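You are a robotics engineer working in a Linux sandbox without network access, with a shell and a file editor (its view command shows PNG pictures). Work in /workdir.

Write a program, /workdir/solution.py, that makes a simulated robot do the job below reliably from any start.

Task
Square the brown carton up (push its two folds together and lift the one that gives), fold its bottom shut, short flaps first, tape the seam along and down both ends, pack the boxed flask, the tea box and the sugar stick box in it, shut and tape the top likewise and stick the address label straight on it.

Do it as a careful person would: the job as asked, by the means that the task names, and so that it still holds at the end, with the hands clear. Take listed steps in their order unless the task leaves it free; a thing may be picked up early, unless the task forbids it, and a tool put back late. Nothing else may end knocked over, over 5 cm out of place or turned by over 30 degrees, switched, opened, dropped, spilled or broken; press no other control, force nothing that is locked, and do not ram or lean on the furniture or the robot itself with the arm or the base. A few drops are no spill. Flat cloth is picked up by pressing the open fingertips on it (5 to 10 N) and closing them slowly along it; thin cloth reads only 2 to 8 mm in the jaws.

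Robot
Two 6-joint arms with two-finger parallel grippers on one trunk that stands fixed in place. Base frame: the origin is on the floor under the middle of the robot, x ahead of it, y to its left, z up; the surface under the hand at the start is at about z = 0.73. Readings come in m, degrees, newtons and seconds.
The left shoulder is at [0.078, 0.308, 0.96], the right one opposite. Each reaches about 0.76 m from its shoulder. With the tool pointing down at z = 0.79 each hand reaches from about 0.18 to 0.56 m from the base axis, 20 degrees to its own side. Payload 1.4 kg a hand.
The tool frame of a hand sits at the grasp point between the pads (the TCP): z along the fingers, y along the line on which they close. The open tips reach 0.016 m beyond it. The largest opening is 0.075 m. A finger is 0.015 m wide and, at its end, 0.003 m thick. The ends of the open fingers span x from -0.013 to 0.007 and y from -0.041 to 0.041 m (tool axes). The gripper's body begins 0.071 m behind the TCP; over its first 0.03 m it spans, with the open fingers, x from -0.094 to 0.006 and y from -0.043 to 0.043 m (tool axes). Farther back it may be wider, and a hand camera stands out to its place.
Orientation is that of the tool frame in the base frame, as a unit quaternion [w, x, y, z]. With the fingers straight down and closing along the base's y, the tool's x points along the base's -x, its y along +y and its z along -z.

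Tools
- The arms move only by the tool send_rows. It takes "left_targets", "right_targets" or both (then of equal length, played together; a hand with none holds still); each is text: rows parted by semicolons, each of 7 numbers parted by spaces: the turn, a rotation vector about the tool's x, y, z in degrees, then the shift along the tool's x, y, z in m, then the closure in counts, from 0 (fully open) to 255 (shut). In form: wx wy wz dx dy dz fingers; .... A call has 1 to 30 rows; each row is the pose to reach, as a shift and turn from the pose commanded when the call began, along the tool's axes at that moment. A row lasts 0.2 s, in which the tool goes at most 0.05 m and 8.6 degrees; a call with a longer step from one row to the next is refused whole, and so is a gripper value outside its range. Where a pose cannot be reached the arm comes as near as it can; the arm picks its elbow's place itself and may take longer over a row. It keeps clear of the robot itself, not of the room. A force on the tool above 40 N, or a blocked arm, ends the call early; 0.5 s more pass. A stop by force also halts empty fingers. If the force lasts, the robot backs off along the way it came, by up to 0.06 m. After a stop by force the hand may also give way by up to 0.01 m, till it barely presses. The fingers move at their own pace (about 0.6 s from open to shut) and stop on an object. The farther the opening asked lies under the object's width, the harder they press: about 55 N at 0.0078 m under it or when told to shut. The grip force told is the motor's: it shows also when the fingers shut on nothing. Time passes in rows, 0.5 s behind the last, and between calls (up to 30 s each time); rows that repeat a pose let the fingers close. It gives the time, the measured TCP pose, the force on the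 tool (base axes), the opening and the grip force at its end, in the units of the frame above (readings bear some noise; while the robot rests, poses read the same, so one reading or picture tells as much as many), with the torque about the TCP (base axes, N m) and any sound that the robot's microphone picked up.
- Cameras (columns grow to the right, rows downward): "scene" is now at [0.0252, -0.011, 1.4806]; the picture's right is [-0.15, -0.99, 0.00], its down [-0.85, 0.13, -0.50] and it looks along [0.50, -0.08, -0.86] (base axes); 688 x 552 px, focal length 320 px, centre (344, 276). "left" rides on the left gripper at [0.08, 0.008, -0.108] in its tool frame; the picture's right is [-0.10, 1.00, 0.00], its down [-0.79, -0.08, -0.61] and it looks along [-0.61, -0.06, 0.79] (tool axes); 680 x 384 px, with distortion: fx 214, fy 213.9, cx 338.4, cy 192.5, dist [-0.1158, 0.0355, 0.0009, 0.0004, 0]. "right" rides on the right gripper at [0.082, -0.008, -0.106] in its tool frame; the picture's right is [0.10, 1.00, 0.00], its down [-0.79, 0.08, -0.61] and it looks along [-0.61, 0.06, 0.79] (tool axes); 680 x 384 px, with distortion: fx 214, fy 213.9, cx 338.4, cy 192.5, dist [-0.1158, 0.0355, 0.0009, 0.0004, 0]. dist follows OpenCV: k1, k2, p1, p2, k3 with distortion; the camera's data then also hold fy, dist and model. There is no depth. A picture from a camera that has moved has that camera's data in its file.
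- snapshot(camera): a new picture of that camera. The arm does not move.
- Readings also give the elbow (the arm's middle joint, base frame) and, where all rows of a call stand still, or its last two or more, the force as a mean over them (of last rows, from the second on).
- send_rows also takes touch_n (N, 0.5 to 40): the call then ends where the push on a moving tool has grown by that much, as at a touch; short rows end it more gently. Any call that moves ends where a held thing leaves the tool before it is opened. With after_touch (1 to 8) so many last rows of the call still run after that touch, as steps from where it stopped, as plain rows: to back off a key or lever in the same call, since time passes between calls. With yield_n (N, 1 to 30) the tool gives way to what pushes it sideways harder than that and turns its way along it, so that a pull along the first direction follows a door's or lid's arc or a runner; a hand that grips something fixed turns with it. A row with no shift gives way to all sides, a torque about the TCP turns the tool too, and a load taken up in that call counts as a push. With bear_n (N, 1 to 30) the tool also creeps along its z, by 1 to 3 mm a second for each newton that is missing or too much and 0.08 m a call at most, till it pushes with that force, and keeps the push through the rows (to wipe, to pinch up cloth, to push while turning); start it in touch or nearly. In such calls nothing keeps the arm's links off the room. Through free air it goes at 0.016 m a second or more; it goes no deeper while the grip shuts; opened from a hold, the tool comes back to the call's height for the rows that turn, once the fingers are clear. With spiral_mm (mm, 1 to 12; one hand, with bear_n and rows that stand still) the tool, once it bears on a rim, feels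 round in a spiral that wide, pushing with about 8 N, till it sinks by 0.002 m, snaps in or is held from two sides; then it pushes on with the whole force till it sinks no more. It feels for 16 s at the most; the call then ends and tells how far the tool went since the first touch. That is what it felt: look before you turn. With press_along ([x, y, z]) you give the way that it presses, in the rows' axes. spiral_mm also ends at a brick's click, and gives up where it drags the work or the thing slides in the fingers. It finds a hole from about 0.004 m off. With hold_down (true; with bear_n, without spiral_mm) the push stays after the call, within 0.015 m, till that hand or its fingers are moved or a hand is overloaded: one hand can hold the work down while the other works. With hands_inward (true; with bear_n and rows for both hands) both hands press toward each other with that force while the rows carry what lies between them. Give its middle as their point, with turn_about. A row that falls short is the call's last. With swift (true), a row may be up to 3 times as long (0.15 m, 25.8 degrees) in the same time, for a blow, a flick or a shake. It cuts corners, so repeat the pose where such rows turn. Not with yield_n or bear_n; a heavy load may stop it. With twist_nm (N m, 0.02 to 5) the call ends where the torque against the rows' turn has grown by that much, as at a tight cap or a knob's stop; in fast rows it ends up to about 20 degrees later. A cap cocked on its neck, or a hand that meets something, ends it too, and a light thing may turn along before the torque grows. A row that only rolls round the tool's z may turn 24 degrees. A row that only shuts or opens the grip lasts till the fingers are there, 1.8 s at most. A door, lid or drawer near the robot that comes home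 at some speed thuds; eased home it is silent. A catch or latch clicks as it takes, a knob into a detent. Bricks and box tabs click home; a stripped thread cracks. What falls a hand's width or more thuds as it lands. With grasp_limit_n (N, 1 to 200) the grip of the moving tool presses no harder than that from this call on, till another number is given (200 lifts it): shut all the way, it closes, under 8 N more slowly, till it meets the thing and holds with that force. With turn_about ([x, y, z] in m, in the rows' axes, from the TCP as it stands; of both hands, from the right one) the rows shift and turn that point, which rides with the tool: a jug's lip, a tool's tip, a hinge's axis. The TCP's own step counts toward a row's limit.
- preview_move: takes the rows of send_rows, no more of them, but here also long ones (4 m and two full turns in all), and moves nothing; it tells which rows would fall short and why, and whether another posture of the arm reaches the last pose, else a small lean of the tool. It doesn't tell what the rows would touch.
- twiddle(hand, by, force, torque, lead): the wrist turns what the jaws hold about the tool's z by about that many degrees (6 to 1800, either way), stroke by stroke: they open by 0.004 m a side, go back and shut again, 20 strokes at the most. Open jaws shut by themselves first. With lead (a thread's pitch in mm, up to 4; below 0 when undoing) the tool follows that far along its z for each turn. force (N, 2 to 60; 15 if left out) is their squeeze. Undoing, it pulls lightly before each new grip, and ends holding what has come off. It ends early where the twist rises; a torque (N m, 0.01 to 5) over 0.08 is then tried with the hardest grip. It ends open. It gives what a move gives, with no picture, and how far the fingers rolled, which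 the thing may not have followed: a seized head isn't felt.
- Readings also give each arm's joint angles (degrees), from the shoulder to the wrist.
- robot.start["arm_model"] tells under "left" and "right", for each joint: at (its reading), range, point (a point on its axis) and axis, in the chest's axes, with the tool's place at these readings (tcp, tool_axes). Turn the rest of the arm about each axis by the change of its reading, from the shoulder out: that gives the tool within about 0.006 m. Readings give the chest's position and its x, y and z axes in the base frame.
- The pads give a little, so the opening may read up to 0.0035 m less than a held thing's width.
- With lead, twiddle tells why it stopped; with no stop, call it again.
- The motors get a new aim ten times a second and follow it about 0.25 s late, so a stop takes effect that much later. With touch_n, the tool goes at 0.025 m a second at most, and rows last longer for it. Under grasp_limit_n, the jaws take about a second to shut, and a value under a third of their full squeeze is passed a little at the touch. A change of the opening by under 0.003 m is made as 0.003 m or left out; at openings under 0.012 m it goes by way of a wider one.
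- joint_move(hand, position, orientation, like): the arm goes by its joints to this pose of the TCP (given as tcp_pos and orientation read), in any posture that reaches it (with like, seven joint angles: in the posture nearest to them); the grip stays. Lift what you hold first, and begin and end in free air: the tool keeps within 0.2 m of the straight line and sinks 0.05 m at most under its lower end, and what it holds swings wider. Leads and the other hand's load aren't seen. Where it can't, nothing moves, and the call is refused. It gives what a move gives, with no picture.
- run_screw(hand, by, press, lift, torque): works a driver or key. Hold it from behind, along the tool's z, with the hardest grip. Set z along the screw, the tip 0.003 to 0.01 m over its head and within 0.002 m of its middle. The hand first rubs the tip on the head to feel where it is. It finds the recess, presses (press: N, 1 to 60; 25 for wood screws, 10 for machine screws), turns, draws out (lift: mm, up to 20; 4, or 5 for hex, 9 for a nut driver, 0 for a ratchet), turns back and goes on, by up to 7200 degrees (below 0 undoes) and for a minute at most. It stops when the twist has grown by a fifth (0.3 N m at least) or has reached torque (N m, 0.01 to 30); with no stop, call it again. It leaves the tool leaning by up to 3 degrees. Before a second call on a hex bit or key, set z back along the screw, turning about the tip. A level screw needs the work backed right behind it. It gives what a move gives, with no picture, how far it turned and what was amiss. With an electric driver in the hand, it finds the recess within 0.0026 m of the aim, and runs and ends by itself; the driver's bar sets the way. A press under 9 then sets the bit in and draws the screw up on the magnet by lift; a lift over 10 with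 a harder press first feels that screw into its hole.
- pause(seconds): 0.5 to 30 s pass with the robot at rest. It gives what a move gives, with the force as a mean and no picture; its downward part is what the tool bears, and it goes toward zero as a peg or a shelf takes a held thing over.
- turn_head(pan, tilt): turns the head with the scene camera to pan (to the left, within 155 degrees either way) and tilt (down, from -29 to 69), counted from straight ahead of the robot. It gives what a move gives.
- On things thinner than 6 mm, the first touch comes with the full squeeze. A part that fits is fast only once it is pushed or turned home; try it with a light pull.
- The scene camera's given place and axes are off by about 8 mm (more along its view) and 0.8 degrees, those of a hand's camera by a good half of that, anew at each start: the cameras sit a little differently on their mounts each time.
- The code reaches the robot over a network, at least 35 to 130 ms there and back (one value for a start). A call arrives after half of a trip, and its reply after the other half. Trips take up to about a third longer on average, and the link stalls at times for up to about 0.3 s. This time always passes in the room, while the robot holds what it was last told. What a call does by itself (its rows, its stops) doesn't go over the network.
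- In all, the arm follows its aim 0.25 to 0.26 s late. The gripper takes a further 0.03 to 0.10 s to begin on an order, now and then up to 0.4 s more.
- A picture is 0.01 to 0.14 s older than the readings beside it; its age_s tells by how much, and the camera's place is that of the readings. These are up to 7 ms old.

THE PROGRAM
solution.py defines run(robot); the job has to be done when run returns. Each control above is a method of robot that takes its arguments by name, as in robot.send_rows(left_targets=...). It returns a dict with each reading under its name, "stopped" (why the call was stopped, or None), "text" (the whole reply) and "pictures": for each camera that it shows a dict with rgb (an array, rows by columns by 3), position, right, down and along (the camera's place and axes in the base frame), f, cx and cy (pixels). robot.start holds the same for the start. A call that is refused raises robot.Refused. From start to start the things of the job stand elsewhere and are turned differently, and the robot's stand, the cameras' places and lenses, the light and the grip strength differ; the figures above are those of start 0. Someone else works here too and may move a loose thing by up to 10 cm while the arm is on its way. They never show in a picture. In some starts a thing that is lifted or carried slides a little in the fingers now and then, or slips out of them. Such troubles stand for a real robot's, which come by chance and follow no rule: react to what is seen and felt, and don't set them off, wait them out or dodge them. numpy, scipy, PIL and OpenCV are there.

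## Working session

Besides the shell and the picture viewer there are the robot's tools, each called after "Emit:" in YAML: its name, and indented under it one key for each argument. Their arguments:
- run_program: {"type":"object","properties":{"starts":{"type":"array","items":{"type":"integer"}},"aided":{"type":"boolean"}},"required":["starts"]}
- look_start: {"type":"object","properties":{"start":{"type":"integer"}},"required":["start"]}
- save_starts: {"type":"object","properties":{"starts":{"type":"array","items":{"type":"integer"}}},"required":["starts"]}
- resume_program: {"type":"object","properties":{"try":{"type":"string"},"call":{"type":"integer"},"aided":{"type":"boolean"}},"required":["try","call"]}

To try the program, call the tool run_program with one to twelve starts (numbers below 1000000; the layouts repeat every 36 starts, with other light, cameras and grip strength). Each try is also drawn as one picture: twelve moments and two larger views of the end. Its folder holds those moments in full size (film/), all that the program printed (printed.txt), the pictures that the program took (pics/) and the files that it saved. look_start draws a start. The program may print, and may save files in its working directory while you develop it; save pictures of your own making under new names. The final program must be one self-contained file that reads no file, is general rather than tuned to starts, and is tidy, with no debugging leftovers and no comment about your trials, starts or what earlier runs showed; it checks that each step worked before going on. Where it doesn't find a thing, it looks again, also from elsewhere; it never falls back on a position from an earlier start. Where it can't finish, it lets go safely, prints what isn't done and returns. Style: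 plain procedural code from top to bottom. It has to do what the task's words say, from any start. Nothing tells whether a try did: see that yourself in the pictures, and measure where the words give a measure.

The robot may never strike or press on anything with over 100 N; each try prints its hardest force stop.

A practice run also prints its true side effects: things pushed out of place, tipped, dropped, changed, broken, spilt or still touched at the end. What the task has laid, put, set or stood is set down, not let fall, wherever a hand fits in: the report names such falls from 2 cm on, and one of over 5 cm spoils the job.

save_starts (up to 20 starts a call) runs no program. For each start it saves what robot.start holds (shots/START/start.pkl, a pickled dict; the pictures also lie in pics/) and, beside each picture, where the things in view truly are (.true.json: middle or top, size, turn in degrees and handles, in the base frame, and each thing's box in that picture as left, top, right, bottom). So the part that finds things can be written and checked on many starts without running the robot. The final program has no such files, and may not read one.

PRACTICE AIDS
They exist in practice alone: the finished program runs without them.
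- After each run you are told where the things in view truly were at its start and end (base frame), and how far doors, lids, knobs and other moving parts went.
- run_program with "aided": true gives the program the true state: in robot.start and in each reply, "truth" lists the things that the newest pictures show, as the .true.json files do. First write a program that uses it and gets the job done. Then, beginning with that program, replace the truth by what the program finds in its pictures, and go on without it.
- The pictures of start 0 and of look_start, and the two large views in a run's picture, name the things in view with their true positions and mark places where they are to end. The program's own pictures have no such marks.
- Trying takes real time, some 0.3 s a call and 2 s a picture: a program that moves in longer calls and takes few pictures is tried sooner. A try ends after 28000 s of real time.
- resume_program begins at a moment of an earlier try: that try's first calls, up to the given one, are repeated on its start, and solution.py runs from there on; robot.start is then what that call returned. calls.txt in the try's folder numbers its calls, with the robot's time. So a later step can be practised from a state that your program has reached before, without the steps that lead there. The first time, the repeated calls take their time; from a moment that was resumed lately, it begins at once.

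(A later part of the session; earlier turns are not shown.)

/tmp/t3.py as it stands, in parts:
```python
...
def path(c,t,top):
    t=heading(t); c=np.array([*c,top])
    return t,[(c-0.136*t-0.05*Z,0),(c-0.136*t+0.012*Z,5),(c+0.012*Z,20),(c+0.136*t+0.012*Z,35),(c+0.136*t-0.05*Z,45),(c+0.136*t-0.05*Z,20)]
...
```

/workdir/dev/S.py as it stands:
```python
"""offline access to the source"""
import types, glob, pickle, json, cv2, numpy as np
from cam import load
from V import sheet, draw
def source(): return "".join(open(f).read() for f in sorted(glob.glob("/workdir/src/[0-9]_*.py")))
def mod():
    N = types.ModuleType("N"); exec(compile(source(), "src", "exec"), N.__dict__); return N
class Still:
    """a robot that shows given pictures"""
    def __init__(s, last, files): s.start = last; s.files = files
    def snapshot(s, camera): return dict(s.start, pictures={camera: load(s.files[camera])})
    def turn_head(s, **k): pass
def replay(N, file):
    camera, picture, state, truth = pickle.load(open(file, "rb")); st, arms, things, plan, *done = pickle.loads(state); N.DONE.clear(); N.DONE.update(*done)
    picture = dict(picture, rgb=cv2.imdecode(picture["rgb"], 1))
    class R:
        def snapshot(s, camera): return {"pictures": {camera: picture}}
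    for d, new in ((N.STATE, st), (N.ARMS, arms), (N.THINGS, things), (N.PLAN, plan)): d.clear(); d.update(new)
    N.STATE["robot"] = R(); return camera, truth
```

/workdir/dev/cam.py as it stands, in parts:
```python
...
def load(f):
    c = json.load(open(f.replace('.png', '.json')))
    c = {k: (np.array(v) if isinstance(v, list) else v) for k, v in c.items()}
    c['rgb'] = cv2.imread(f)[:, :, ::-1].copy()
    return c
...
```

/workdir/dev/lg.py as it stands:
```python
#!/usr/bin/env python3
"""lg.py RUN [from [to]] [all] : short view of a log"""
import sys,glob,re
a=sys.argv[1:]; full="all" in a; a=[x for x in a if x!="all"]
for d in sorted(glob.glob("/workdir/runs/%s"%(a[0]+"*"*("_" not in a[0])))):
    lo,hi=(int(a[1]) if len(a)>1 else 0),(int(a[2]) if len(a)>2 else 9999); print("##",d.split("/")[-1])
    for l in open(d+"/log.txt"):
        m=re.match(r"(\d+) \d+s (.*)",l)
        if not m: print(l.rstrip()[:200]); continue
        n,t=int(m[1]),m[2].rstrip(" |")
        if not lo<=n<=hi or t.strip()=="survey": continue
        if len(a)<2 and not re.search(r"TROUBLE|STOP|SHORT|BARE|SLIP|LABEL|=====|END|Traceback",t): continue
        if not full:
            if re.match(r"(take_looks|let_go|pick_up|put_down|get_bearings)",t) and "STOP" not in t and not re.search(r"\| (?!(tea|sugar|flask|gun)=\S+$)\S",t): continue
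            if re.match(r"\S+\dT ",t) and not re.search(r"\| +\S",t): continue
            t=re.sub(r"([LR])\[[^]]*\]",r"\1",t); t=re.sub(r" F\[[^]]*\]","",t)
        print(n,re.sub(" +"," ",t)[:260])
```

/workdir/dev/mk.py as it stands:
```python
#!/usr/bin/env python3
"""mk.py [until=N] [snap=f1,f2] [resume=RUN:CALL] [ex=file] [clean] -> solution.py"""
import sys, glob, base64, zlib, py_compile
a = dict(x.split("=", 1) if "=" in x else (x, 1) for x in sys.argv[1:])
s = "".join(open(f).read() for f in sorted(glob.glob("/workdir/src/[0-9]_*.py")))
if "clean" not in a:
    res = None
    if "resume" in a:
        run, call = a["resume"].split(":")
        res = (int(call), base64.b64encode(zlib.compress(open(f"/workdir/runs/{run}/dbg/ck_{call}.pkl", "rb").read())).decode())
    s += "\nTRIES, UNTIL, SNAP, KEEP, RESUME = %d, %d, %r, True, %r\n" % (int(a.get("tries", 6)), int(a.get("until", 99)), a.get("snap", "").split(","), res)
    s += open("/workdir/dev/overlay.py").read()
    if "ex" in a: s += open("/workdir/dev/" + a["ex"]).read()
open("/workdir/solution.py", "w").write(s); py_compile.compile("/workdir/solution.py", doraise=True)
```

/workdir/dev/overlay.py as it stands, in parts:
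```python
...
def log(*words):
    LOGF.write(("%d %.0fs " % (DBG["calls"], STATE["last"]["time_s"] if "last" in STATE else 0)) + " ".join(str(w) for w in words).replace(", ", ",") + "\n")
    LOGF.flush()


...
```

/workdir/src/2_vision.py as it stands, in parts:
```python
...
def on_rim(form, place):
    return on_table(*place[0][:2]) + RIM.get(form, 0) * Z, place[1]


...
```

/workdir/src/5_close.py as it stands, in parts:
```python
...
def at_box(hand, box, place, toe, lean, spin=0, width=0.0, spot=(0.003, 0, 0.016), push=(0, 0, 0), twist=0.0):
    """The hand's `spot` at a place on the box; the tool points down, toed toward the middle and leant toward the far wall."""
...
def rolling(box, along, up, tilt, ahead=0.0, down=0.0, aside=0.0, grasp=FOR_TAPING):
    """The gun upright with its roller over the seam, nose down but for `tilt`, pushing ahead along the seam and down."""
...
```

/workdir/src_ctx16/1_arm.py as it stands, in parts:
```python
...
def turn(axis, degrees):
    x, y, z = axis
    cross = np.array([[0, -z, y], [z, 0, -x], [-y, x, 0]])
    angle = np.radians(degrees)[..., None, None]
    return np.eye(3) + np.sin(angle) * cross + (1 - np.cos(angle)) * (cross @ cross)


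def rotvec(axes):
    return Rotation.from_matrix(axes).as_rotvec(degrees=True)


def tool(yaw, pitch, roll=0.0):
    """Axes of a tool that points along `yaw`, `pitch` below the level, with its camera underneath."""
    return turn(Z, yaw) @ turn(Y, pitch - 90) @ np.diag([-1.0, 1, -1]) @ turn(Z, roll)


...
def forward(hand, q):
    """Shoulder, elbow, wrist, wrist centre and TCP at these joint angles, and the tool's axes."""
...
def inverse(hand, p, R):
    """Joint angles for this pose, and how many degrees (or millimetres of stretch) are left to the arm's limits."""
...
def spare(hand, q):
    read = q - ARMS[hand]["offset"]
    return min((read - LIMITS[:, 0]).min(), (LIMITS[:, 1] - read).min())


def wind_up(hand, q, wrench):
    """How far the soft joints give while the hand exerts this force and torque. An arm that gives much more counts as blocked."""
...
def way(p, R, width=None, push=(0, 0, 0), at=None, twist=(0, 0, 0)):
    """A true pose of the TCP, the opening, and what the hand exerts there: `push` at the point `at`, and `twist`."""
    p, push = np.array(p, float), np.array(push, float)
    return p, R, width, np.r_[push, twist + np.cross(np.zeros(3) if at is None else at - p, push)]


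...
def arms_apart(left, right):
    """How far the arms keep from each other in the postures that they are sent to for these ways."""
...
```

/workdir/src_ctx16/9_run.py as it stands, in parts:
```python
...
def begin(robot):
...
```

```bash
cd /workdir; sed -n 30,46p runs/111_start24/log.txt | cut -c1-260; grep -n "^18[3-6] \|^19[1-5] " runs/111_start24/log.txt | cut -c1-400; sed -n 183,196p runs/111_start24/calls.txt | cut -c1-200; sed -n 75,130p dev/overlay.py
```

```text
37 59s ===== 1 square the carton real 61s
38 59s   survey  
38 59s   plan lift=[500,-150]60(0.8) 0.2s
39 65s pick_up:1020T |L[510,127,825] e[2,3,4] r0 F[0,-1,0] o74.9 |  
40 65s   find  [sugar 0.90 [509,125] -15 err [4,3] -0]
41 66s pick_up:1028 |L[511,127,802] e[2,2,1] r0 F[-2,1,2] o74.9 |  
42 67s pick_up:1030 |L[509,124,764] e[0,0,3] r0 F[-5,1,2] o74.9 |  
43 70s pick_up:1035 |L[508,124,762] e[0,-1,1] r0 F[0,0,1] o44.2 |  
44 72s pick_up:1041 |L[504,124,829] e[-4,0,-7] r1 F[0,1,-2] o44.2 | sugar=[501,121,813,-15,1]  
45 72s   find 
45 72s   find 
45 72s   find 
46 74s put_down:1051T |L[573,331,836] e[-1,-3,0] r1 F[-1,-1,0] o44.6 | sugar=[571,324,819,7,4] label=[733,324,730,86,0] feeder=[644,162,767,-105,0]  
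47 74s   find 
47 74s   find 
47 74s   find 
48 76s put_down:1055 |L[575,334,778] e[2,1,2] r0 F[0,0,-1] o44.6 | sugar=[574,327,761,8,4]  
193:183 342s mount_edge:1792 |L e[5,-3,-1] r1 D18.2 F[1,0,11] o43.7 |R[569,-206,1123] e[-3,3,8] r1 F[3,-3,-4] o21.8 ro[-123,2,8] | gun=[587,-221,1075,-25,91]  rip 
194:184 343s mount_edge:1792 |L e[8,-3,2] r2 D18.9 F[-1,2,-1] o43.7 |R[562,-203,1122] e[-9,7,2] r3 F[-3,1,-2] o21.8 ro[-103,0,8] | C=[401,-210,866,-31,90] gun=[574,-212,1074,-31,90]  
195:185 345s mount_edge:1797 |L e[8,-3,2] r2 D18.9 F[0,1,0] o43.7 |R[562,-219,1071] e[20,-27,-57] r9 F[-1,0,-5] o21.8 ro[-131,-39,-43] | gun=[574,-241,1025,-78,82]  snap 
196:186 347s run_strip:1808 |L e[8,-3,2] r2 D18.9 F[0,0,0] o43.7 |R[582,-203,1065] e[1,-9,-25] r6 F[0,0,-4] o21.8 ro[-115,-2,-48] | C=[386,-203,866,-32,90] gun=[592,-219,1016,-114,86]  
202:192 357s let_go:1083 |L[345,-87,1076] e[11,-16,75] r18 D18.3 F[1,-1,0] o58.6 |R e[20,-22,-79] r11 F[2,-1,-3] o21.8 |  
203:193 363s put_down:1051T |R[437,-597,839] e[20,-38,8] r8 F[5,-4,-4] o21.8 | C=[313,-156,866,-38,90] gun=[447,-543,837,63,7]  
204:193 363s TROUBLE put_down:1051 the right hand doesn't get there
205:195 368s stand_back:2273T |L[211,526,915] e[11,-34,-105] r18 D17.6 F[0,-3,-1] o74.6 |R e[20,-37,7] r8 F[0,0,-4] o21.8 | in=[366,-87,911,-38,0]  
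206:195 368s TROUBLE stand_back:2273 the left hand doesn't get there
183 341.6 s send_rows
184 342.9 s send_rows
185 344.6 s send_rows
186 347.2 s send_rows
187 348.6 s send_rows
188 349.8 s send_rows
189 351.4 s send_rows
190 353.1 s send_rows
191 353.2 s snapshot
192 356.6 s send_rows
193 362.9 s send_rows
194 363.0 s snapshot
195 368.1 s send_rows
196 368.2 s snapshot

def snap(camera="scene", tag=None):
    DBG["tag"] = tag
    STATE["robot"].snapshot(camera=camera)
    DBG["tag"] = None


_follow = follow


def follow(paths, **k):
    at, trouble = where(), None
    if sys._getframe(2).f_code.co_name == "travel":
        at += "T"
    try:
        _follow(paths, **k)
    except Trouble as e:
        trouble = e
    s = at
    for h in HANDS:
        if h in paths or ARMS[h]["way"][3].any():
            dev = np.linalg.norm(rotvec(read_pose(h)[1] @ ARMS[h]["aim"][1].T))
            s += " |%s%s e%s r%.0f%s F%s o%.1f" % (h[0].upper(), mm(pose(h)[0]) if h in paths else "", mm(lag(h)), skew(h), " D%.1f" % dev if dev > 17 else "", np.round(STATE["last"][h + "_wrist_force"]).astype(int).tolist(), 1000 * opening(h))
    if "right" in paths and sys._getframe(2).f_code.co_name == "roll":
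        s += " ro%s" % mm(roller_on(sys._getframe(2).f_locals["box"]))
    log(s, "|" + changes(), DBG.pop("heard", ""), "STOP %s" % trouble if trouble else "")
    if trouble or at.split(":")[0] in SNAP:
        snap("scene", at.replace(":", "_"))
    if trouble:
        raise trouble


_look = look


def look(camera="scene"):
    state = pickle.dumps(({k: dict(v, pictures=None) if k == "last" else v for k, v in STATE.items() if k != "robot"}, ARMS, THINGS, PLAN, DONE))
    view = _look(camera)
    picture = dict(DBG["pic"], rgb=cv2.imencode(".png", np.asarray(DBG["pic"]["rgb"]))[1])
    pickle.dump((camera, picture, state, {n: t for n, t in DBG["truth"].items() if t["call"] == DBG["calls"]}), open("dbg/look_%03d.pkl" % DBG["calls"], "wb"))
    return view


_find = find


def find(name, view):
    seen = _find(name, view)
    t, s = DBG["truth"].get(name), ""
    if seen:
        s = "%s %.0f" % (mm(THINGS[name][0][:2]), THINGS[name][1])
        if name == "gun" and (STATE["attitude"][0] or t and t["tilt"] > 8):
            s += " %s/%s" % (STATE["attitude"], t and (t["tilt"], t["centre"][2]))
    if seen and t and t["call"] == DBG["calls"]:
        s += " err %s %.0f" % (mm(THINGS[name][0][:2] - t["centre"][:2]), wrap(THINGS[name][1] - t["yaw"] - 90 * (name in ("feeder", "leaflet")), 180))
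    old = DBG.get("f" + name)
```

```bash
cd /workdir; cp solution.py /tmp/sol_keep.py; cat > solution.py <<'EOF'
def run(robot):
    print(robot.start["text"])
    print({k: v for k, v in robot.start.items() if k not in ("text", "pictures", "truth", "arm_model")})
EOF
```

```text
(no output)
```

Emit:
resume_program:
  try: "111_start24"
  call: 184
  aided: true

```text
start 24: the program ran to its end; ended at 343 s after 0 calls; force stops 0; side effects: wp carton front bottom is still touched; wp gun is still touched; picture: runs/112_start24/film.png
truly, at the start (base frame, m): brown carton middle [0.427, -0.131, 0.732], turned -80.0 degrees; boxed flask middle [0.325, 0.15, 0.757], turned -90.0 degrees; brown carton inside top [0.383, -0.139, 0.818], turned -80.0 degrees; tea box middle [0.494, 0.227, 0.751], turned -157.0 degrees; sugar stick box middle [0.431, 0.089, 0.747], turned -14.0 degrees; address label middle [0.619, 0.164, 0.805], turned -101.0 degrees; brown carton left bottom flap middle [0.333, -0.112, 0.739], turned to 0.0 degrees (shut 90.0, open 0.0); brown carton front bottom flap middle [0.335, -0.147, 0.732], turned to 0.0 degrees (shut 90.0, open 0.0); brown carton left wall middle [0.421, -0.096, 0.739], turned to 2.0 degrees (shut 90.0, open 0.0); brown carton back bottom flap middle [0.365, -0.315, 0.742], turned to 0.0 degrees (shut 90.0, open 0.0); brown carton back wall middle [0.458, -0.298, 0.742], turned to 178.0 degrees (shut 90.0, open 0.0); brown carton left top flap middle [0.509, -0.08, 0.739], turned to 0.0 degrees (shut 90.0, open 0.0); brown carton front top flap middle [0.52, -0.114, 0.732], turned to 0.0 degrees (shut 90.0, open 0.0); brown carton back top flap middle [0.55, -0.281, 0.742], turned to 0.0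 degrees (shut 90.0, open 0.0)
truly, at the end (base frame, m): brown carton middle [0.401, -0.21, 0.866], turned -31.0 degrees; boxed flask middle [0.36, 0.249, 0.757], turned 82.0 degrees; brown carton inside top [0.445, -0.135, 0.911], turned -31.0 degrees; tea box middle [0.494, 0.227, 0.751], turned -157.0 degrees; sugar stick box middle [0.576, 0.328, 0.747], turned 8.0 degrees; address label middle [0.733, 0.324, 0.73], turned 86.0 degrees; brown carton left bottom flap middle [0.377, -0.095, 0.913], turned to 90.0 degrees (shut 90.0, open 0.0); red tape gun middle [0.574, -0.212, 1.074], turned -31.0 degrees; brown carton left wall middle [0.339, -0.073, 0.866], turned to 90.5 degrees (shut 90.0, open 0.0); brown carton front bottom flap middle [0.423, -0.173, 0.917], turned to 90.3 degrees (shut 90.0, open 0.0); brown carton back bottom flap middle [0.466, -0.097, 0.917], turned to 90.2 degrees (shut 90.0, open 0.0); brown carton back wall middle [0.487, -0.06, 0.866], turned to 89.5 degrees (shut 90.0, open 0.0); brown carton left top flap middle [0.339, -0.073, 0.777], turned to -0.0 degrees (shut 90.0, open 0.0); brown carton front top flap middle [0.401, -0.21, 0.773], turned to -0.1 degrees (shut 90.0, open 0.0); brown carton back top flap middle [0.487, -0.06, 0.773], turned to 0.6 degrees (shut 90.0, open 0.0); leaflet middle [0.801, -0.247, 0.863], turned -96.0 degrees
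truly, parts that move: brown carton left bottom flap turns from 90 (shut) to 0 (open) degrees: 0 at the start, 0 to 127.7 on the way, 90 at the end; brown carton front bottom flap turns from 90 (shut) to 0 (open) degrees: 0 at the start, -1 to 90.3 on the way, 90.3 at the end; brown carton left wall turns from 90 (shut) to 0 (open) degrees: 2 at the start, 2 to 102.6 on the way, 90.5 at the end; brown carton back bottom flap turns from 90 (shut) to 0 (open) degrees: 0 at the start, -7.3 to 90.3 on the way, 90.2 at the end; brown carton back wall turns from 90 (shut) to 0 (open) degrees: 178 at the start, 77.4 to 178 on the way, 89.5 at the end; brown carton left top flap turns from 90 (shut) to 0 (open) degrees: 0 at the start, 0 to 0 on the way, -0 at the end; brown carton front top flap turns from 90 (shut) to 0 (open) degrees: 0 at the start, -0.7 to 4.9 on the way, -0.1 at the end; brown carton back top flap turns from 90 (shut) to 0 (open) degrees: 0 at the start, -1.4 to 1.2 on the way, 0.6 at the end
time_s: 342.9
left_tcp_pos: [0.3665, -0.1018, 0.9404]
left_orientation: [0.392, 0.199, 0.891, -0.112]
left_wrist_force: [-0.1, 0.4, -0.2]
left_moment: [-0.06, -0.02, 0.0]
left_opening: 0.0437
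left_grasp_force: 0.1
left_joint angles: [57.6, 23.3, 0.0, 95.5, 16.9, 111.1, 23.7]
left_elbow: [0.1271, 0.195, 1.2019]
right_tcp_pos: [0.5582, -0.2002, 1.1273]
right_orientation: [0.538, -0.413, 0.678, 0.284]
right_wrist_force: [-2.5, 0.1, -1.9]
right_moment: [0.15, 0.08, 0.01]
right_opening: 0.0218
right_grasp_force: 53.3
right_joint angles: [-3.6, 19.5, 0.0, 74.7, 26.5, 30.9, -30.4]
right_elbow: [0.168, -0.3071, 1.209]
right joints allow a turn about the tool's z of: [150.0, -80.0]
chest position: [-0.0, 0.0001, 0.96]
chest axes: [[1.0, 0.0, 0.0], [0.0, 1.0, 0.0], [0.0, 0.0, 1.0]]
head pan, tilt: [-9.9, 62.0]
{'stopped': None, 'time_s': 342.9, 'left_tcp_pos': [0.3665, -0.1018, 0.9404], 'left_orientation': [0.392, 0.199, 0.891, -0.112], 'left_wrist_force': [-0.1, 0.4, -0.2], 'left_moment': [-0.06, -0.02, 0.0], 'left_opening': 0.0437, 'left_grasp_force': 0.1, 'left_joint angles': [57.6, 23.3, 0.0, 95.5, 16.9, 111.1, 23.7], 'left_elbow': [0.1271, 0.195, 1.2019], 'right_tcp_pos': [0.5582, -0.2002, 1.1273], 'right_orientation': [0.538, -0.413, 0.678, 0.284], 'right_wrist_force': [-2.5, 0.1, -1.9], 'right_moment': [0.15, 0.08, 0.01], 'right_opening': 0.0218, 'right_grasp_force': 53.3, 'right_joint angles': [-3.6, 19.5, 0.0, 74.7, 26.5, 30.9, -30.4], 'right_elbow': [0.168, -0.3071, 1.209], "right joints allow a turn about the tool's z of": [150.0, -80.0], 'chest position': [-0.0, 0.0001, 0.96], 'chest axes': [[1.0, 0.0, 0.0], [0.0, 1.0, 0.0], [0.0, 0.0, 1.0]], 'head pan, tilt': [-9.9, 62.0]}
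```

```bash
cd /workdir; python3 dev/mk.py tries=5
python3 dev/lg.py 111_start0 178 192 | cut -c1-200
python3 - <<'EOF'
import re,glob,numpy as np
rows=[]
for f in sorted(glob.glob('runs/1[01]*_start*/log.txt')):
    for l in open(f):
        for m in re.finditer(r'\|([LR])(?:\[[^\]]*\])? e\[[^\]]*\] r(\d+) D([\d.]+) F\[([^\]]*)\]',l):
            F=np.linalg.norm(eval(m[4])); rows.append((f.split('/')[1],l.split()[0],l.split()[2].split(':')[0],m[1],float(m[3]),F))
import collections
c=collections.defaultdict(list)
for r in rows: c[r[2],r[3]].append(r)
for k,v in c.items(): print(k,len(v),'D',np.percentile([r[4] for r in v],[50,90,100]).round(1),'F',np.percentile([r[5] for r in v],[0,5,50]).round(1),sorted({r[0] for r in v if r[5]<5}))
EOF
```

```text
## 111_start0
178  find
178  find
178  find [tea 0.00 ]
179 start_strip:1774T |L e[2,-1,-3] r1 D17.5 o43.5 |R e[1,-2,-4] r1 o21.8 | gun=[663,-221,1023,126,91]
180  SLIP [2,0,2] -1.8 err[7,-3,-5] tilt 89.9 err[9,0,-3] tilt 91.7 true 91
181 start_strip:1776 |L e[2,-1,-3] r1 D17.5 o43.5 |R e[1,-1,-5] r1 o21.8 | gun=[648,-218,998,-177,89]
182 meet_wall:1755 |L e[2,-1,-3] r1 D17.5 o43.5 |R e[1,0,-1] r1 o21.8 ro[-139,0,-62] | gun=[634,-209,1003,-122,89]
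183 meet_wall:1757 |L e[2,-2,-2] r1 D17.6 o43.5 |R e[-2,1,2] r1 o21.8 ro[-134,-1,-58] | gun=[632,-209,1008,-100,89]
184 meet_wall:1757 |L e[3,-2,-2] r1 D17.7 o43.5 |R e[-3,1,1] r1 o21.8 ro[-132,0,-59] | gun=[632,-208,1008,-105,89]
185 meet_wall:1757 |L e[2,-1,-3] r1 D17.5 o43.5 |R e[-13,9,-2] r4 o21.8 ro[-106,-1,-60] | in=[448,-106,911,-29,0] gun=[619,-199,1002,177,88]
186 meet_wall:1762 |L e[3,-1,-3] r1 D17.5 o43.5 |R e[-1,1,10] r1 o21.8 ro[-109,4,-16] | gun=[603,-191,1052,-32,90] rip
187 mount_edge:1792 |L e[3,-1,-3] r1 D17.5 o43.5 |R e[-13,10,11] r4 o21.8 ro[-85,5,7] | gun=[582,-178,1074,-19,90]
188 mount_edge:1797 |L e[3,-1,-3] r1 D17.5 o43.5 |R e[-9,5,-7] r3 o21.8 ro[-66,-8,6] | gun=[555,-171,1076,-46,88] snap,rip
189 run_strip:1806 |L e[3,-1,-3] r1 D17.5 o43.5 |R e[-8,3,-6] r3 o21.8 ro[-74,-5,6] | gun=[562,-172,1076,-48,88]
190 run_strip:1806 |L e[3,-1,-3] r1 D17.5 o43.5 |R e[-9,3,-6] r3 o21.8 ro[-79,-2,6] | gun=[567,-171,1076,-47,88]
191 run_strip:1806 |L e[3,-1,-3] r1 D17.5 o43.5 |R e[-8,4,-6] r3 o21.8 ro[-84,0,6] | gun=[573,-171,1076,-49,88] rip
192 run_strip:1806 |L e[3,-1,-3] r1 D17.5 o43.5 |R e[-9,6,-6] r3 o21.8 ro[-89,1,6] | gun=[578,-173,1076,-50,88]
('hold_shut', 'L') 54 D [17.5 17.8 18. ] F [11.  11.  12.9] []
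('pick_up', 'L') 179 D [17.4 17.8 18. ] F [11. 12. 13.] []
('mount_edge', 'L') 76 D [17.6 18.2 18.9] F [ 0.   8.1 12.1] ['111_start24']
('run_strip', 'L') 309 D [17.4 18.2 20.2] F [ 0. 12. 13.] ['111_start24']
('end_strip', 'L') 193 D [19.1 19.6 20.2] F [11.  12.1 13.2] []
('start_strip', 'R') 2 D [17.2 17.2 17.2] F [ 8.8  8.9 10.2] []
('start_strip', 'L') 118 D [17.4 18.  18.5] F [11.  11.9 13. ] []
('put_down', 'L') 60 D [17.4 17.5 17.5] F [12. 12. 13.] []
('shift_gun', 'L') 3 D [17.3 17.5 17.5] F [13. 13. 13.] []
('hold_sealed', 'L') 5 D [17.4 17.8 17.8] F [12.  12.  12.2] []
('meet_wall', 'L') 46 D [17.6 18.1 18.7] F [11.  12.  13.1] []
('let_go', 'L') 11 D [18.1 18.3 18.3] F [1.  1.  1.4] ['111_start24']
('lead_gun', 'L') 21 D [17.3 17.3 17.3] F [13. 13. 14.] []
('stand_back', 'L') 10 D [18.4 18.6 18.7] F [2. 2. 3.] ['111_start24']
```

```bash
cd /workdir; python3 dev/lg.py 111_start32 111_start11 111_start13 | cut -c1-160 | grep -v "SLIP\|BARE"; python3 dev/lg.py 111_start32 228 250 | cut -c1-230
```

```text
## 111_start32
229  carton missing_tape:1862 bottom up 0.87 [475,-128] 71 sh-1 err [5,1] -0
230  BARE 0
232  BARE 0
233 ===== 4 lay it on its end real 531s
234  carton prepare:2223 bottom up 0.87 [475,-128] 71 sh-0 err [5,1] -0
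235  survey [tea 0.69 [578,246] -16 err [-1,3] 0]
235  plan lift=[475,-128]70(0.8) 0.1s
236  carton lay_on_end:1451 bottom up 0.87 [475,-128] 71 sh-0 err [5,1] -0
240 lay_on_end:1464 |L e[1,2,2] r0 o75.0 |R e[2,0,0] r0 o74.9
241 lay_on_end:1466 |L e[-2,2,3] r1 o75.0 |R e[3,0,3] r1 o75.0 | in=[475,-128,911,-19,0]
242 lay_on_end:1467 |L e[-3,0,-1] r1 o75.0 |R e[-4,-1,1] r1 o75.0 | in=[507,-158,944,-8,0]
243 lay_on_end:1468 |L e[-5,-4,14] r2 o75.0 |R e[-3,-5,7] r2 o75.0 | in=[511,-156,946,1,0]
244 lay_on_end:1470 |L e[-1,-2,-2] r0 o75.0 |R e[-2,0,1] r0 o74.9 | in=[369,-145,917,-3,0]
245 lay_on_end:1472T |L e[2,0,0] r0 o75.0 |R e[-2,0,1] r1 o74.9 | C=[364,-228,866,-4,90]
247  carton recognise_carton:893 bottom up 0.83 [373,-139] 86 sh-0 err [3,2] 0 upright:0.85 bottom up:0.83 on end:0.74 in=[370,-141,911,-4,0]
247 ===== 4 lay it on its end real 559s
248  carton prepare:2223 bottom up 0.83 [373,-139] 86 sh0 err [3,2] 0
249  plan lift=[453,-159]86(0.8) 0.4s
250  carton lay_on_end:1451 bottom up 0.83 [373,-139] 86 sh0 err [3,2] 0Traceback (most recent call last):
  File "/workdir/dev/lg.py", line 6, in <module>
    lo,hi=(int(a[1]) if len(a)>1 else 0),(int(a[2]) if len(a)>2 else 9999); print("##",d.split("/")[-1])
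           ~~~^^^^^^
ValueError: invalid literal for int() with base 10: '111_start11'
```

```bash
cd /workdir/dev; export OMP_NUM_THREADS=1 OPENBLAS_NUM_THREADS=1; cat > /tmp/a1.py <<'EOF'
import sys; sys.path.insert(0,'/workdir/dev')
from S import *
N=mod(); last=pickle.load(open('../shots/0/start.pkl','rb'))
class R: start=last
N.begin(R())
def D(hand,w):
    q,m=N.inverse(hand,*w[:2]); g=N.wind_up(hand,q,w[3]*.1)*10
    R0=N.forward(hand,q)[1]; R1=N.forward(hand,q+g*.1)[1]
    return np.linalg.norm(N.rotvec(R1@R0.T))*10,m,N.spare(hand,q+g)
for form,place in (("bottom up",(.46,-.14,60)),("bottom up",(.47,-.15,68)),("bottom up",(.44,-.17,56)),("upright",(.46,-.13,60))):
    box=N.on_rim(form,(np.array(place[:2]),place[2])); print(form,place)
    for along in (.095,.08):
        print("  along",along," | ".join("toe%d D%.1f m%d s%d"%(toe,*D("left",N.at_box("left", box, (along, 0, .004), toe, 0, -90, 0.044, (0.007, 0, 0.016), (-15/6, 0, -15)))) for toe in (45,40,35,30,25)))
    for sw,ac,al in ((-142,.058,-.008),(-142,.058,.02),(-130,.058,.02)):
        o=[]
        for pitch in (43,50,56,62):
            Rr,tip=N.tool(box[1]+sw,pitch),box[0]+N.turn(N.Z,box[1])@[ac,al,.004]
            w=N.way(tip-Rr@[-.013,0,.016],Rr,0.,-10*N.Z,tip)
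            o.append("p%d D%.1f m%d s%d"%(pitch,*D("left",w))+" b%d"%(1000*min(N.arms_apart(w,N.rolling(box,*st)) for st in ((0.1, 0.012, 42, 1, 6), (0.14, 0.01, 45, 1, 5)))))
        print("  steady",sw,ac,al," | ".join(o))
EOF
python3 /tmp/a1.py; cd ..; python3 dev/lg.py 111_start0 195 215 | cut -c1-170
```

```text
bottom up (0.46, -0.14, 60)
  along 0.095 toe45 D17.4 m67 s59 | toe40 D15.6 m58 s51 | toe35 D13.7 m49 s44 | toe30 D11.7 m40 s37 | toe25 D9.7 m30 s29
  along 0.08 toe45 D17.7 m66 s58 | toe40 D15.8 m57 s50 | toe35 D13.9 m48 s42 | toe30 D11.9 m38 s35 | toe25 D9.8 m25 s26
  steady -142 0.058 -0.008 p43 D14.0 m41 s43 b98 | p50 D12.8 m18 s29 b90 | p56 D11.6 m-1 s14 b78 | p62 D10.3 m-22 s10 b69
  steady -142 0.058 0.02 p43 D13.8 m55 s49 b100 | p50 D12.7 m43 s37 b90 | p56 D11.5 m23 s26 b81 | p62 D10.3 m3 s12 b69
  steady -130 0.058 0.02 p43 D15.0 m64 s58 b83 | p50 D13.7 m52 s45 b79 | p56 D12.4 m38 s34 b74 | p62 D11.0 m14 s21 b66
bottom up (0.47, -0.15, 68)
  along 0.095 toe45 D16.9 m60 s53 | toe40 D15.3 m52 s45 | toe35 D13.5 m42 s38 | toe30 D11.7 m33 s30 | toe25 D9.8 m15 s20
  along 0.08 toe45 D17.2 m59 s51 | toe40 D15.5 m50 s44 | toe35 D13.7 m41 s36 | toe30 D11.8 m23 s27 | toe25 D9.9 m4 s14
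  steady -142 0.058 -0.008 p43 D14.9 m52 s49 b124 | p50 D13.6 m25 s35 b115 | p56 D12.3 m3 s19 b106 | p62 D10.8 m-19 s13 b99
  steady -142 0.058 0.02 p43 D14.8 m61 s54 b117 | p50 D13.5 m49 s42 b111 | p56 D12.2 m28 s31 b105 | p62 D10.8 m5 s15 b94
  steady -130 0.058 0.02 p43 D15.8 m70 s61 b100 | p50 D14.3 m55 s48 b97 | p56 D12.9 m39 s36 b95 | p62 D11.4 m13 s23 b88
bottom up (0.44, -0.17, 56)
  along 0.095 toe45 D17.6 m67 s58 | toe40 D15.8 m58 s51 | toe35 D13.8 m48 s43 | toe30 D11.8 m39 s35 | toe25 D9.8 m28 s27
  along 0.08 toe45 D17.8 m66 s57 | toe40 D16.0 m56 s49 | toe35 D14.0 m47 s41 | toe30 D12.0 m36 s33 | toe25 D10.0 m17 s23
  steady -142 0.058 -0.008 p43 D14.0 m31 s40 b95 | p50 D12.8 m7 s24 b85 | p56 D11.6 m-12 s14 b76 | p62 D10.2 m-32 s11 b68
  steady -142 0.058 0.02 p43 D13.8 m53 s46 b96 | p50 D12.7 m33 s34 b85 | p56 D11.5 m13 s22 b76 | p62 D10.2 m-6 s10 b66
  steady -130 0.058 0.02 p43 D15.1 m63 s56 b80 | p50 D13.7 m50 s43 b76 | p56 D12.4 m28 s31 b68 | p62 D11.0 m4 s16 b60
upright (0.46, -0.13, 60)
  along 0.095 toe45 D16.8 m68 s65 | toe40 D15.0 m72 s69 | toe35 D13.2 m67 s62 | toe30 D11.2 m58 s55 | toe25 D9.2 m49 s48
  along 0.08 toe45 D17.1 m71 s69 | toe40 D15.3 m73 s68 | toe35 D13.4 m66 s60 | toe30 D11.4 m56 s53 | toe25 D9.4 m47 s45
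  steady -142 0.058 -0.008 p43 D13.7 m54 s58 b105 | p50 D12.6 m47 s48 b99 | p56 D11.6 m28 s38 b93 | p62 D10.4 m9 s25 b78
  steady -142 0.058 0.02 p43 D13.5 m54 s58 b102 | p50 D12.4 m59 s54 b99 | p56 D11.4 m50 s45 b94 | p62 D10.2 m36 s35 b86
  steady -130 0.058 0.02 p43 D14.7 m63 s66 b86 | p50 D13.5 m67 s62 b84 | p56 D12.2 m58 s52 b84 | p62 D10.9 m46 s42 b81
## 111_start0
195 run_strip:1813 |L e[-3,0,-6] r1 o0.0 |R e[-3,0,-5] r2 o21.8
196 run_strip:1816 |R e[-3,3,-2] r2 o21.8 ro[29,4,9] | gun=[426,-92,1081,-33,88] rip,rip
197 run_strip:1816 |R e[-2,2,0] r1 o21.8 ro[58,3,10] | gun=[372,-66,1078,-30,89] rip
198 run_strip:1816 |R e[-3,2,1] r1 o21.8 ro[98,2,12] | gun=[313,-36,1069,-29,89] rip
199 run_strip:1818 |L e[4,-3,8] r1 o0.0 |R e[-3,2,1] r1 o21.8
200 run_strip:1819 |L e[9,-4,14] r3 o0.0 |R e[-3,2,1] r1 o21.8
201 end_strip:1830 |L e[9,-5,14] r3 o0.0 |R e[-2,2,3] r1 o21.8 ro[109,2,12] | gun=[296,-28,1066,-29,89] rip
202 end_strip:1830 |L e[9,-5,14] r3 o0.0 |R e[-3,3,3] r1 o21.8 ro[119,2,12] | gun=[287,-23,1066,-29,89]
203 end_strip:1830 |L e[9,-5,14] r3 o0.0 |R e[-10,0,-16] r4 o21.8 ro[141,-13,-11] | gun=[269,-22,1045,-31,86]
204 end_strip:1831 |L e[9,-5,14] r3 o0.0 |R e[7,-8,3] r4 o21.8 ro[116,-6,-30] | in=[464,-119,911,-25,0] gun=[279,-17,1018,-32,88] rip
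205 end_strip:1835 |L e[9,-5,14] r3 o0.0 |R e[6,-10,0] r4 o21.8 ro[116,-5,-27]
206 end_strip:1835 |L e[9,-5,14] r3 o0.0 |R e[6,-10,0] r4 o21.8 ro[116,-2,-21] | gun=[281,-13,1027,-32,88]
207 end_strip:1835 |L e[9,-5,14] r3 o0.0 |R e[7,-9,0] r4 o21.8 ro[116,0,-15] | gun=[282,-11,1032,-32,88] rip
208 end_strip:1839 |L e[9,-5,14] r3 o0.0 |R e[7,-8,0] r4 o21.8 ro[117,1,-64] | gun=[283,-10,984,-32,88] rip
209 end_strip:1840 |L e[9,-5,14] r3 o0.0 |R e[8,-3,13] r5 o21.8 ro[110,17,-52] | in=[476,-126,911,-24,0] gun=[330,-29,1013,-29,90] snap
210 end_strip:1841 |L e[9,-5,14] r3 o0.0 |R e[-1,-1,1] r1 o21.8 ro[158,1,-29] | gun=[295,-27,1038,-31,89]
211 end_strip:1842 |L e[9,-5,14] r3 o0.0 |R e[-2,-1,4] r1 o21.8 ro[158,1,44] | gun=[314,-40,1112,-32,89]
212 run_strip:1822 |L e[2,-2,-1] r0 o0.0 |R e[-2,-1,4] r1 o21.8
215  find
215  find
215  find [tea 0.71 [429,256] -27 err [2,2] 0]
```

```bash
cd /workdir; python3 dev/lg.py 111_start32 236 262 all | cut -c1-260; for s in 0 4 11 12 21 33 35; do grep -h "lay_on_end:146[78]\|plan lift\|recognise_carton.* on end 0" runs/111_start$s/log.txt | grep -A4 -B1 "lay_on_end:1467" | cut -c1-250 | head -4; done
```

```text
## 111_start32
236  carton lay_on_end:1451 bottom up 0.87 [475,-128] 71 sh-0 err [5,1] -0
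237 lay_on_end:1457T |L[386,27,905] e[0,1,1] r1 F[-4,2,1] o75.0
238 lay_on_end:1457T |R[316,-198,919] e[1,-2,2] r1 F[1,-1,0] o74.9
240 lay_on_end:1464 |L[377,-1,871] e[1,2,2] r0 F[-3,3,2] o75.0 |R[327,-168,882] e[2,0,0] r0 F[-1,-2,0] o74.9
241 lay_on_end:1466 |L[369,-15,872] e[-2,2,3] r1 F[0,7,2] o75.0 |R[333,-153,884] e[3,0,3] r1 F[0,-6,0] o75.0 | in=[475,-128,911,-19,0]
242 lay_on_end:1467 |L[400,-79,1029] e[-3,0,-1] r1 F[-6,8,-2] o75.0 |R[394,-223,1029] e[-4,-1,1] r1 F[-2,-4,-1] o75.0 | in=[507,-158,944,-8,0]
243 lay_on_end:1468 |L[398,-82,996] e[-5,-4,14] r2 F[0,4,4] o75.0 |R[395,-226,988] e[-3,-5,7] r2 F[1,-5,2] o75.0 | in=[511,-156,946,1,0]
244 lay_on_end:1470 |L[402,-30,1018] e[-1,-2,-2] r0 F[-5,1,-3] o75.0 |R[396,-271,1020] e[-2,0,1] r0 F[-3,2,-2] o74.9 | in=[369,-145,917,-3,0]
245 lay_on_end:1472T |L[202,560,1020] e[2,0,0] r0 F[-3,-3,-2] o75.0 |R e[-2,0,1] r1 F[-1,1,0] o74.9 | C=[364,-228,866,-4,90]
246 lay_on_end:1472T |R[202,-559,1022] e[2,1,2] r0 F[0,-1,0] o74.9
247  carton recognise_carton:893 bottom up 0.83 [373,-139] 86 sh-0 err [3,2] 0 upright:0.85 bottom up:0.83 on end:0.74 in=[370,-141,911,-4,0]
247 ===== 4 lay it on its end real 559s
248  carton prepare:2223 bottom up 0.83 [373,-139] 86 sh0 err [3,2] 0
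249  plan lift=[453,-159]86(0.8) 0.4s
250  carton lay_on_end:1451 bottom up 0.83 [373,-139] 86 sh0 err [3,2] 0
251 SHORT lay_on_end:1457 left row 21 (row 21: the arm would meet the robot's body; short by 0.013 m and 2.0 degrees)
252 SHORT lay_on_end:1457 left row 1 (row 1: the arm would meet the robot's body; short by 0.025 m and 3.0 degrees)
252 lay_on_end:1457T |L[291,9,910] e[46,23,6] r7 F[4,1,2] o75.0
252 TROUBLE lay_on_end:1457 the left hand doesn't get there
254 SHORT let_go:1083 left row 4 (row 4: the arm would meet the robot's body; short by 0.014 m and 0.0 degrees)
254 let_go:1083 |L[291,9,910] e[43,-37,-38] r0 F[4,1,2] o75.0
256 stand_back:2273T |L[200,561,1016] e[0,1,-4] r0 F[-2,-2,-4] o75.0
257  carton recognise_carton:893 bottom up 0.83 [373,-139] 86 sh0 err [3,2] 0 upright:0.85 bottom up:0.83 on end:0.74
257 ===== 4 lay it on its end real 573s
258  carton prepare:2223 bottom up 0.83 [373,-139] 86 sh0 err [3,2] 0
259  plan lift=[453,-159]86(0.8) 0.2s
260  carton lay_on_end:1451 bottom up 0.83 [373,-139] 86 sh0 err [3,2] 0
261 SHORT lay_on_end:1457 left row 21 (row 21: the arm would meet the robot's body; short by 0.018 m and 3.0 degrees)
262 SHORT lay_on_end:1457 left row 1 (row 1: the arm would meet the robot's body; short by 0.025 m and 4.0 degrees)
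262 lay_on_end:1457T |L[292,9,909] e[46,23,5] r8 F[4,1,2] o75.0
262 TROUBLE lay_on_end:1457 the left hand doesn't get there
349 583s   plan lift=[486,-136]69(0.8) 0.1s
358 602s lay_on_end:1467 |L[425,-77,1026] e[2,2,-4] r2 F[-7,10,-4] o74.9 |R[413,-222,1028] e[-5,-1,-1] r1 F[-3,-4,-2] o74.9 | in=[441,-160,869,-168,0]  
359 603s lay_on_end:1468 |L[428,-80,994] e[5,-1,12] r2 F[7,3,6] o74.9 |R[421,-226,988] e[3,-4,8] r2 F[0,-7,3] o74.9 | in=[488,-155,853,-89,0]  
363 612s   carton recognise_carton:893 on end 0.82 [408,-160] 0 sh2   upright:0.84 bottom up:0.76 on end:0.82 
243 427s   plan lift=[496,-156]64(0.8) 0.1s
252 448s lay_on_end:1467 |L[446,-38,1029] e[2,1,-1] r2 F[7,3,2] o75.0 |R[438,-181,1027] e[0,1,-2] r1 F[-5,-4,-3] o75.0 | in=[480,-116,879,-165,0]  
253 449s lay_on_end:1468 |L[447,-40,998] e[4,-1,16] r3 F[2,3,3] o75.0 |R[442,-185,989] e[4,-3,8] r1 F[0,-6,2] o75.0 | in=[486,-114,852,-179,0]  
257 459s   carton recognise_carton:893 on end 0.83 [375,-117] 3 sh1   upright:0.87 bottom up:0.77 on end:0.83 
101 199s   plan lift=[480,-290]46(0.3) 3.4s
233 460s lay_on_end:1467 |L[343,-60,1028] e[0,-1,-2] r1 F[-1,6,1] o74.9 |R[336,-201,1025] e[-2,0,-4] r1 F[-3,-5,-2] o74.9 | in=[375,-138,871,-171,0]  
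234 461s lay_on_end:1468 |L[346,-61,994] e[3,-2,12] r2 F[2,4,3] o74.9 |R[340,-203,987] e[2,-1,6] r1 F[0,-5,2] o74.9 | in=[378,-136,849,-175,0]  
238 470s   carton recognise_carton:893 on end 0.87 [261,-151] 9 sh2   upright:0.82 bottom up:0.74 on end:0.87 
422 761s   plan lift=[480,-162]66(0.8) 0.1s
429 777s lay_on_end:1467 |L[403,-40,1029] e[0,-1,-1] r1 F[-5,6,-3] o75.0 |R[397,-181,1025] e[-1,0,-3] r1 F[-4,-4,-3] o75.0 | in=[467,-117,895,-33,0]  
430 779s lay_on_end:1468 |L[409,-43,993] e[5,-4,11] r3 F[5,2,2] o74.7 |R[403,-185,983] e[5,-4,2] r2 F[0,-6,3] o75.0 | in=[470,-114,857,86,0]  
434 788s   carton recognise_carton:893 on end 0.84 [388,-109] -3 sh-1   upright:0.86 bottom up:0.75 on end:0.84 
271 531s   plan lift=[493,-137]65(0.8) 0.1s
278 547s lay_on_end:1467 |L[463,-40,1026] e[0,-1,-4] r0 F[3,4,0] o75.0 |R[459,-181,1031] e[1,1,3] r0 F[-3,-4,-2] o75.0 | in=[523,-116,894,-70,0]  
279 548s lay_on_end:1468 |L[465,-41,994] e[1,-2,12] r2 F[6,2,4] o74.7 |R[464,-182,987] e[5,-1,7] r1 F[1,-6,0] o75.0 | in=[526,-108,858,90,0]  
283 558s   carton recognise_carton:893 on end 0.82 [440,-110] -4 sh-1   upright:0.82 bottom up:0.75 on end:0.82 
292 507s   plan lift=[486,-162]66(0.8) 0.1s
301 527s lay_on_end:1467 |L[426,-61,1032] e[3,-3,2] r2 F[-9,9,-4] o74.9 |R[419,-203,1025] e[1,-2,-3] r1 F[-4,-5,-2] o74.9 | in=[527,-139,931,-6,0]  
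302 529s lay_on_end:1468 |L[428,-62,997] e[5,-3,15] r2 F[1,5,2] o74.9 |R[425,-204,987] e[7,-3,7] r2 F[-2,-5,3] o74.9 | in=[534,-132,921,5,0] ft=0  
306 538s   carton recognise_carton:893 on end 0.85 [460,-130] -7 sh-1   upright:0.86 bottom up:0.81 on end:0.85 
299 549s   plan lift=[495,-113]62(0.8) 0.1s
308 570s lay_on_end:1467 |L[441,-43,1028] e[-2,-5,-2] r1 F[6,2,3] o75.0 |R[439,-180,1033] e[1,1,4] r1 F[-4,-4,-2] o75.0 | in=[542,-122,933,-9,0]  
309 572s lay_on_end:1468 |L[444,-45,993] e[1,-7,11] r2 F[3,4,3] o75.0 |R[447,-184,993] e[9,-2,13] r3 F[3,-6,2] o75.0 | in=[552,-116,918,4,0]  
```

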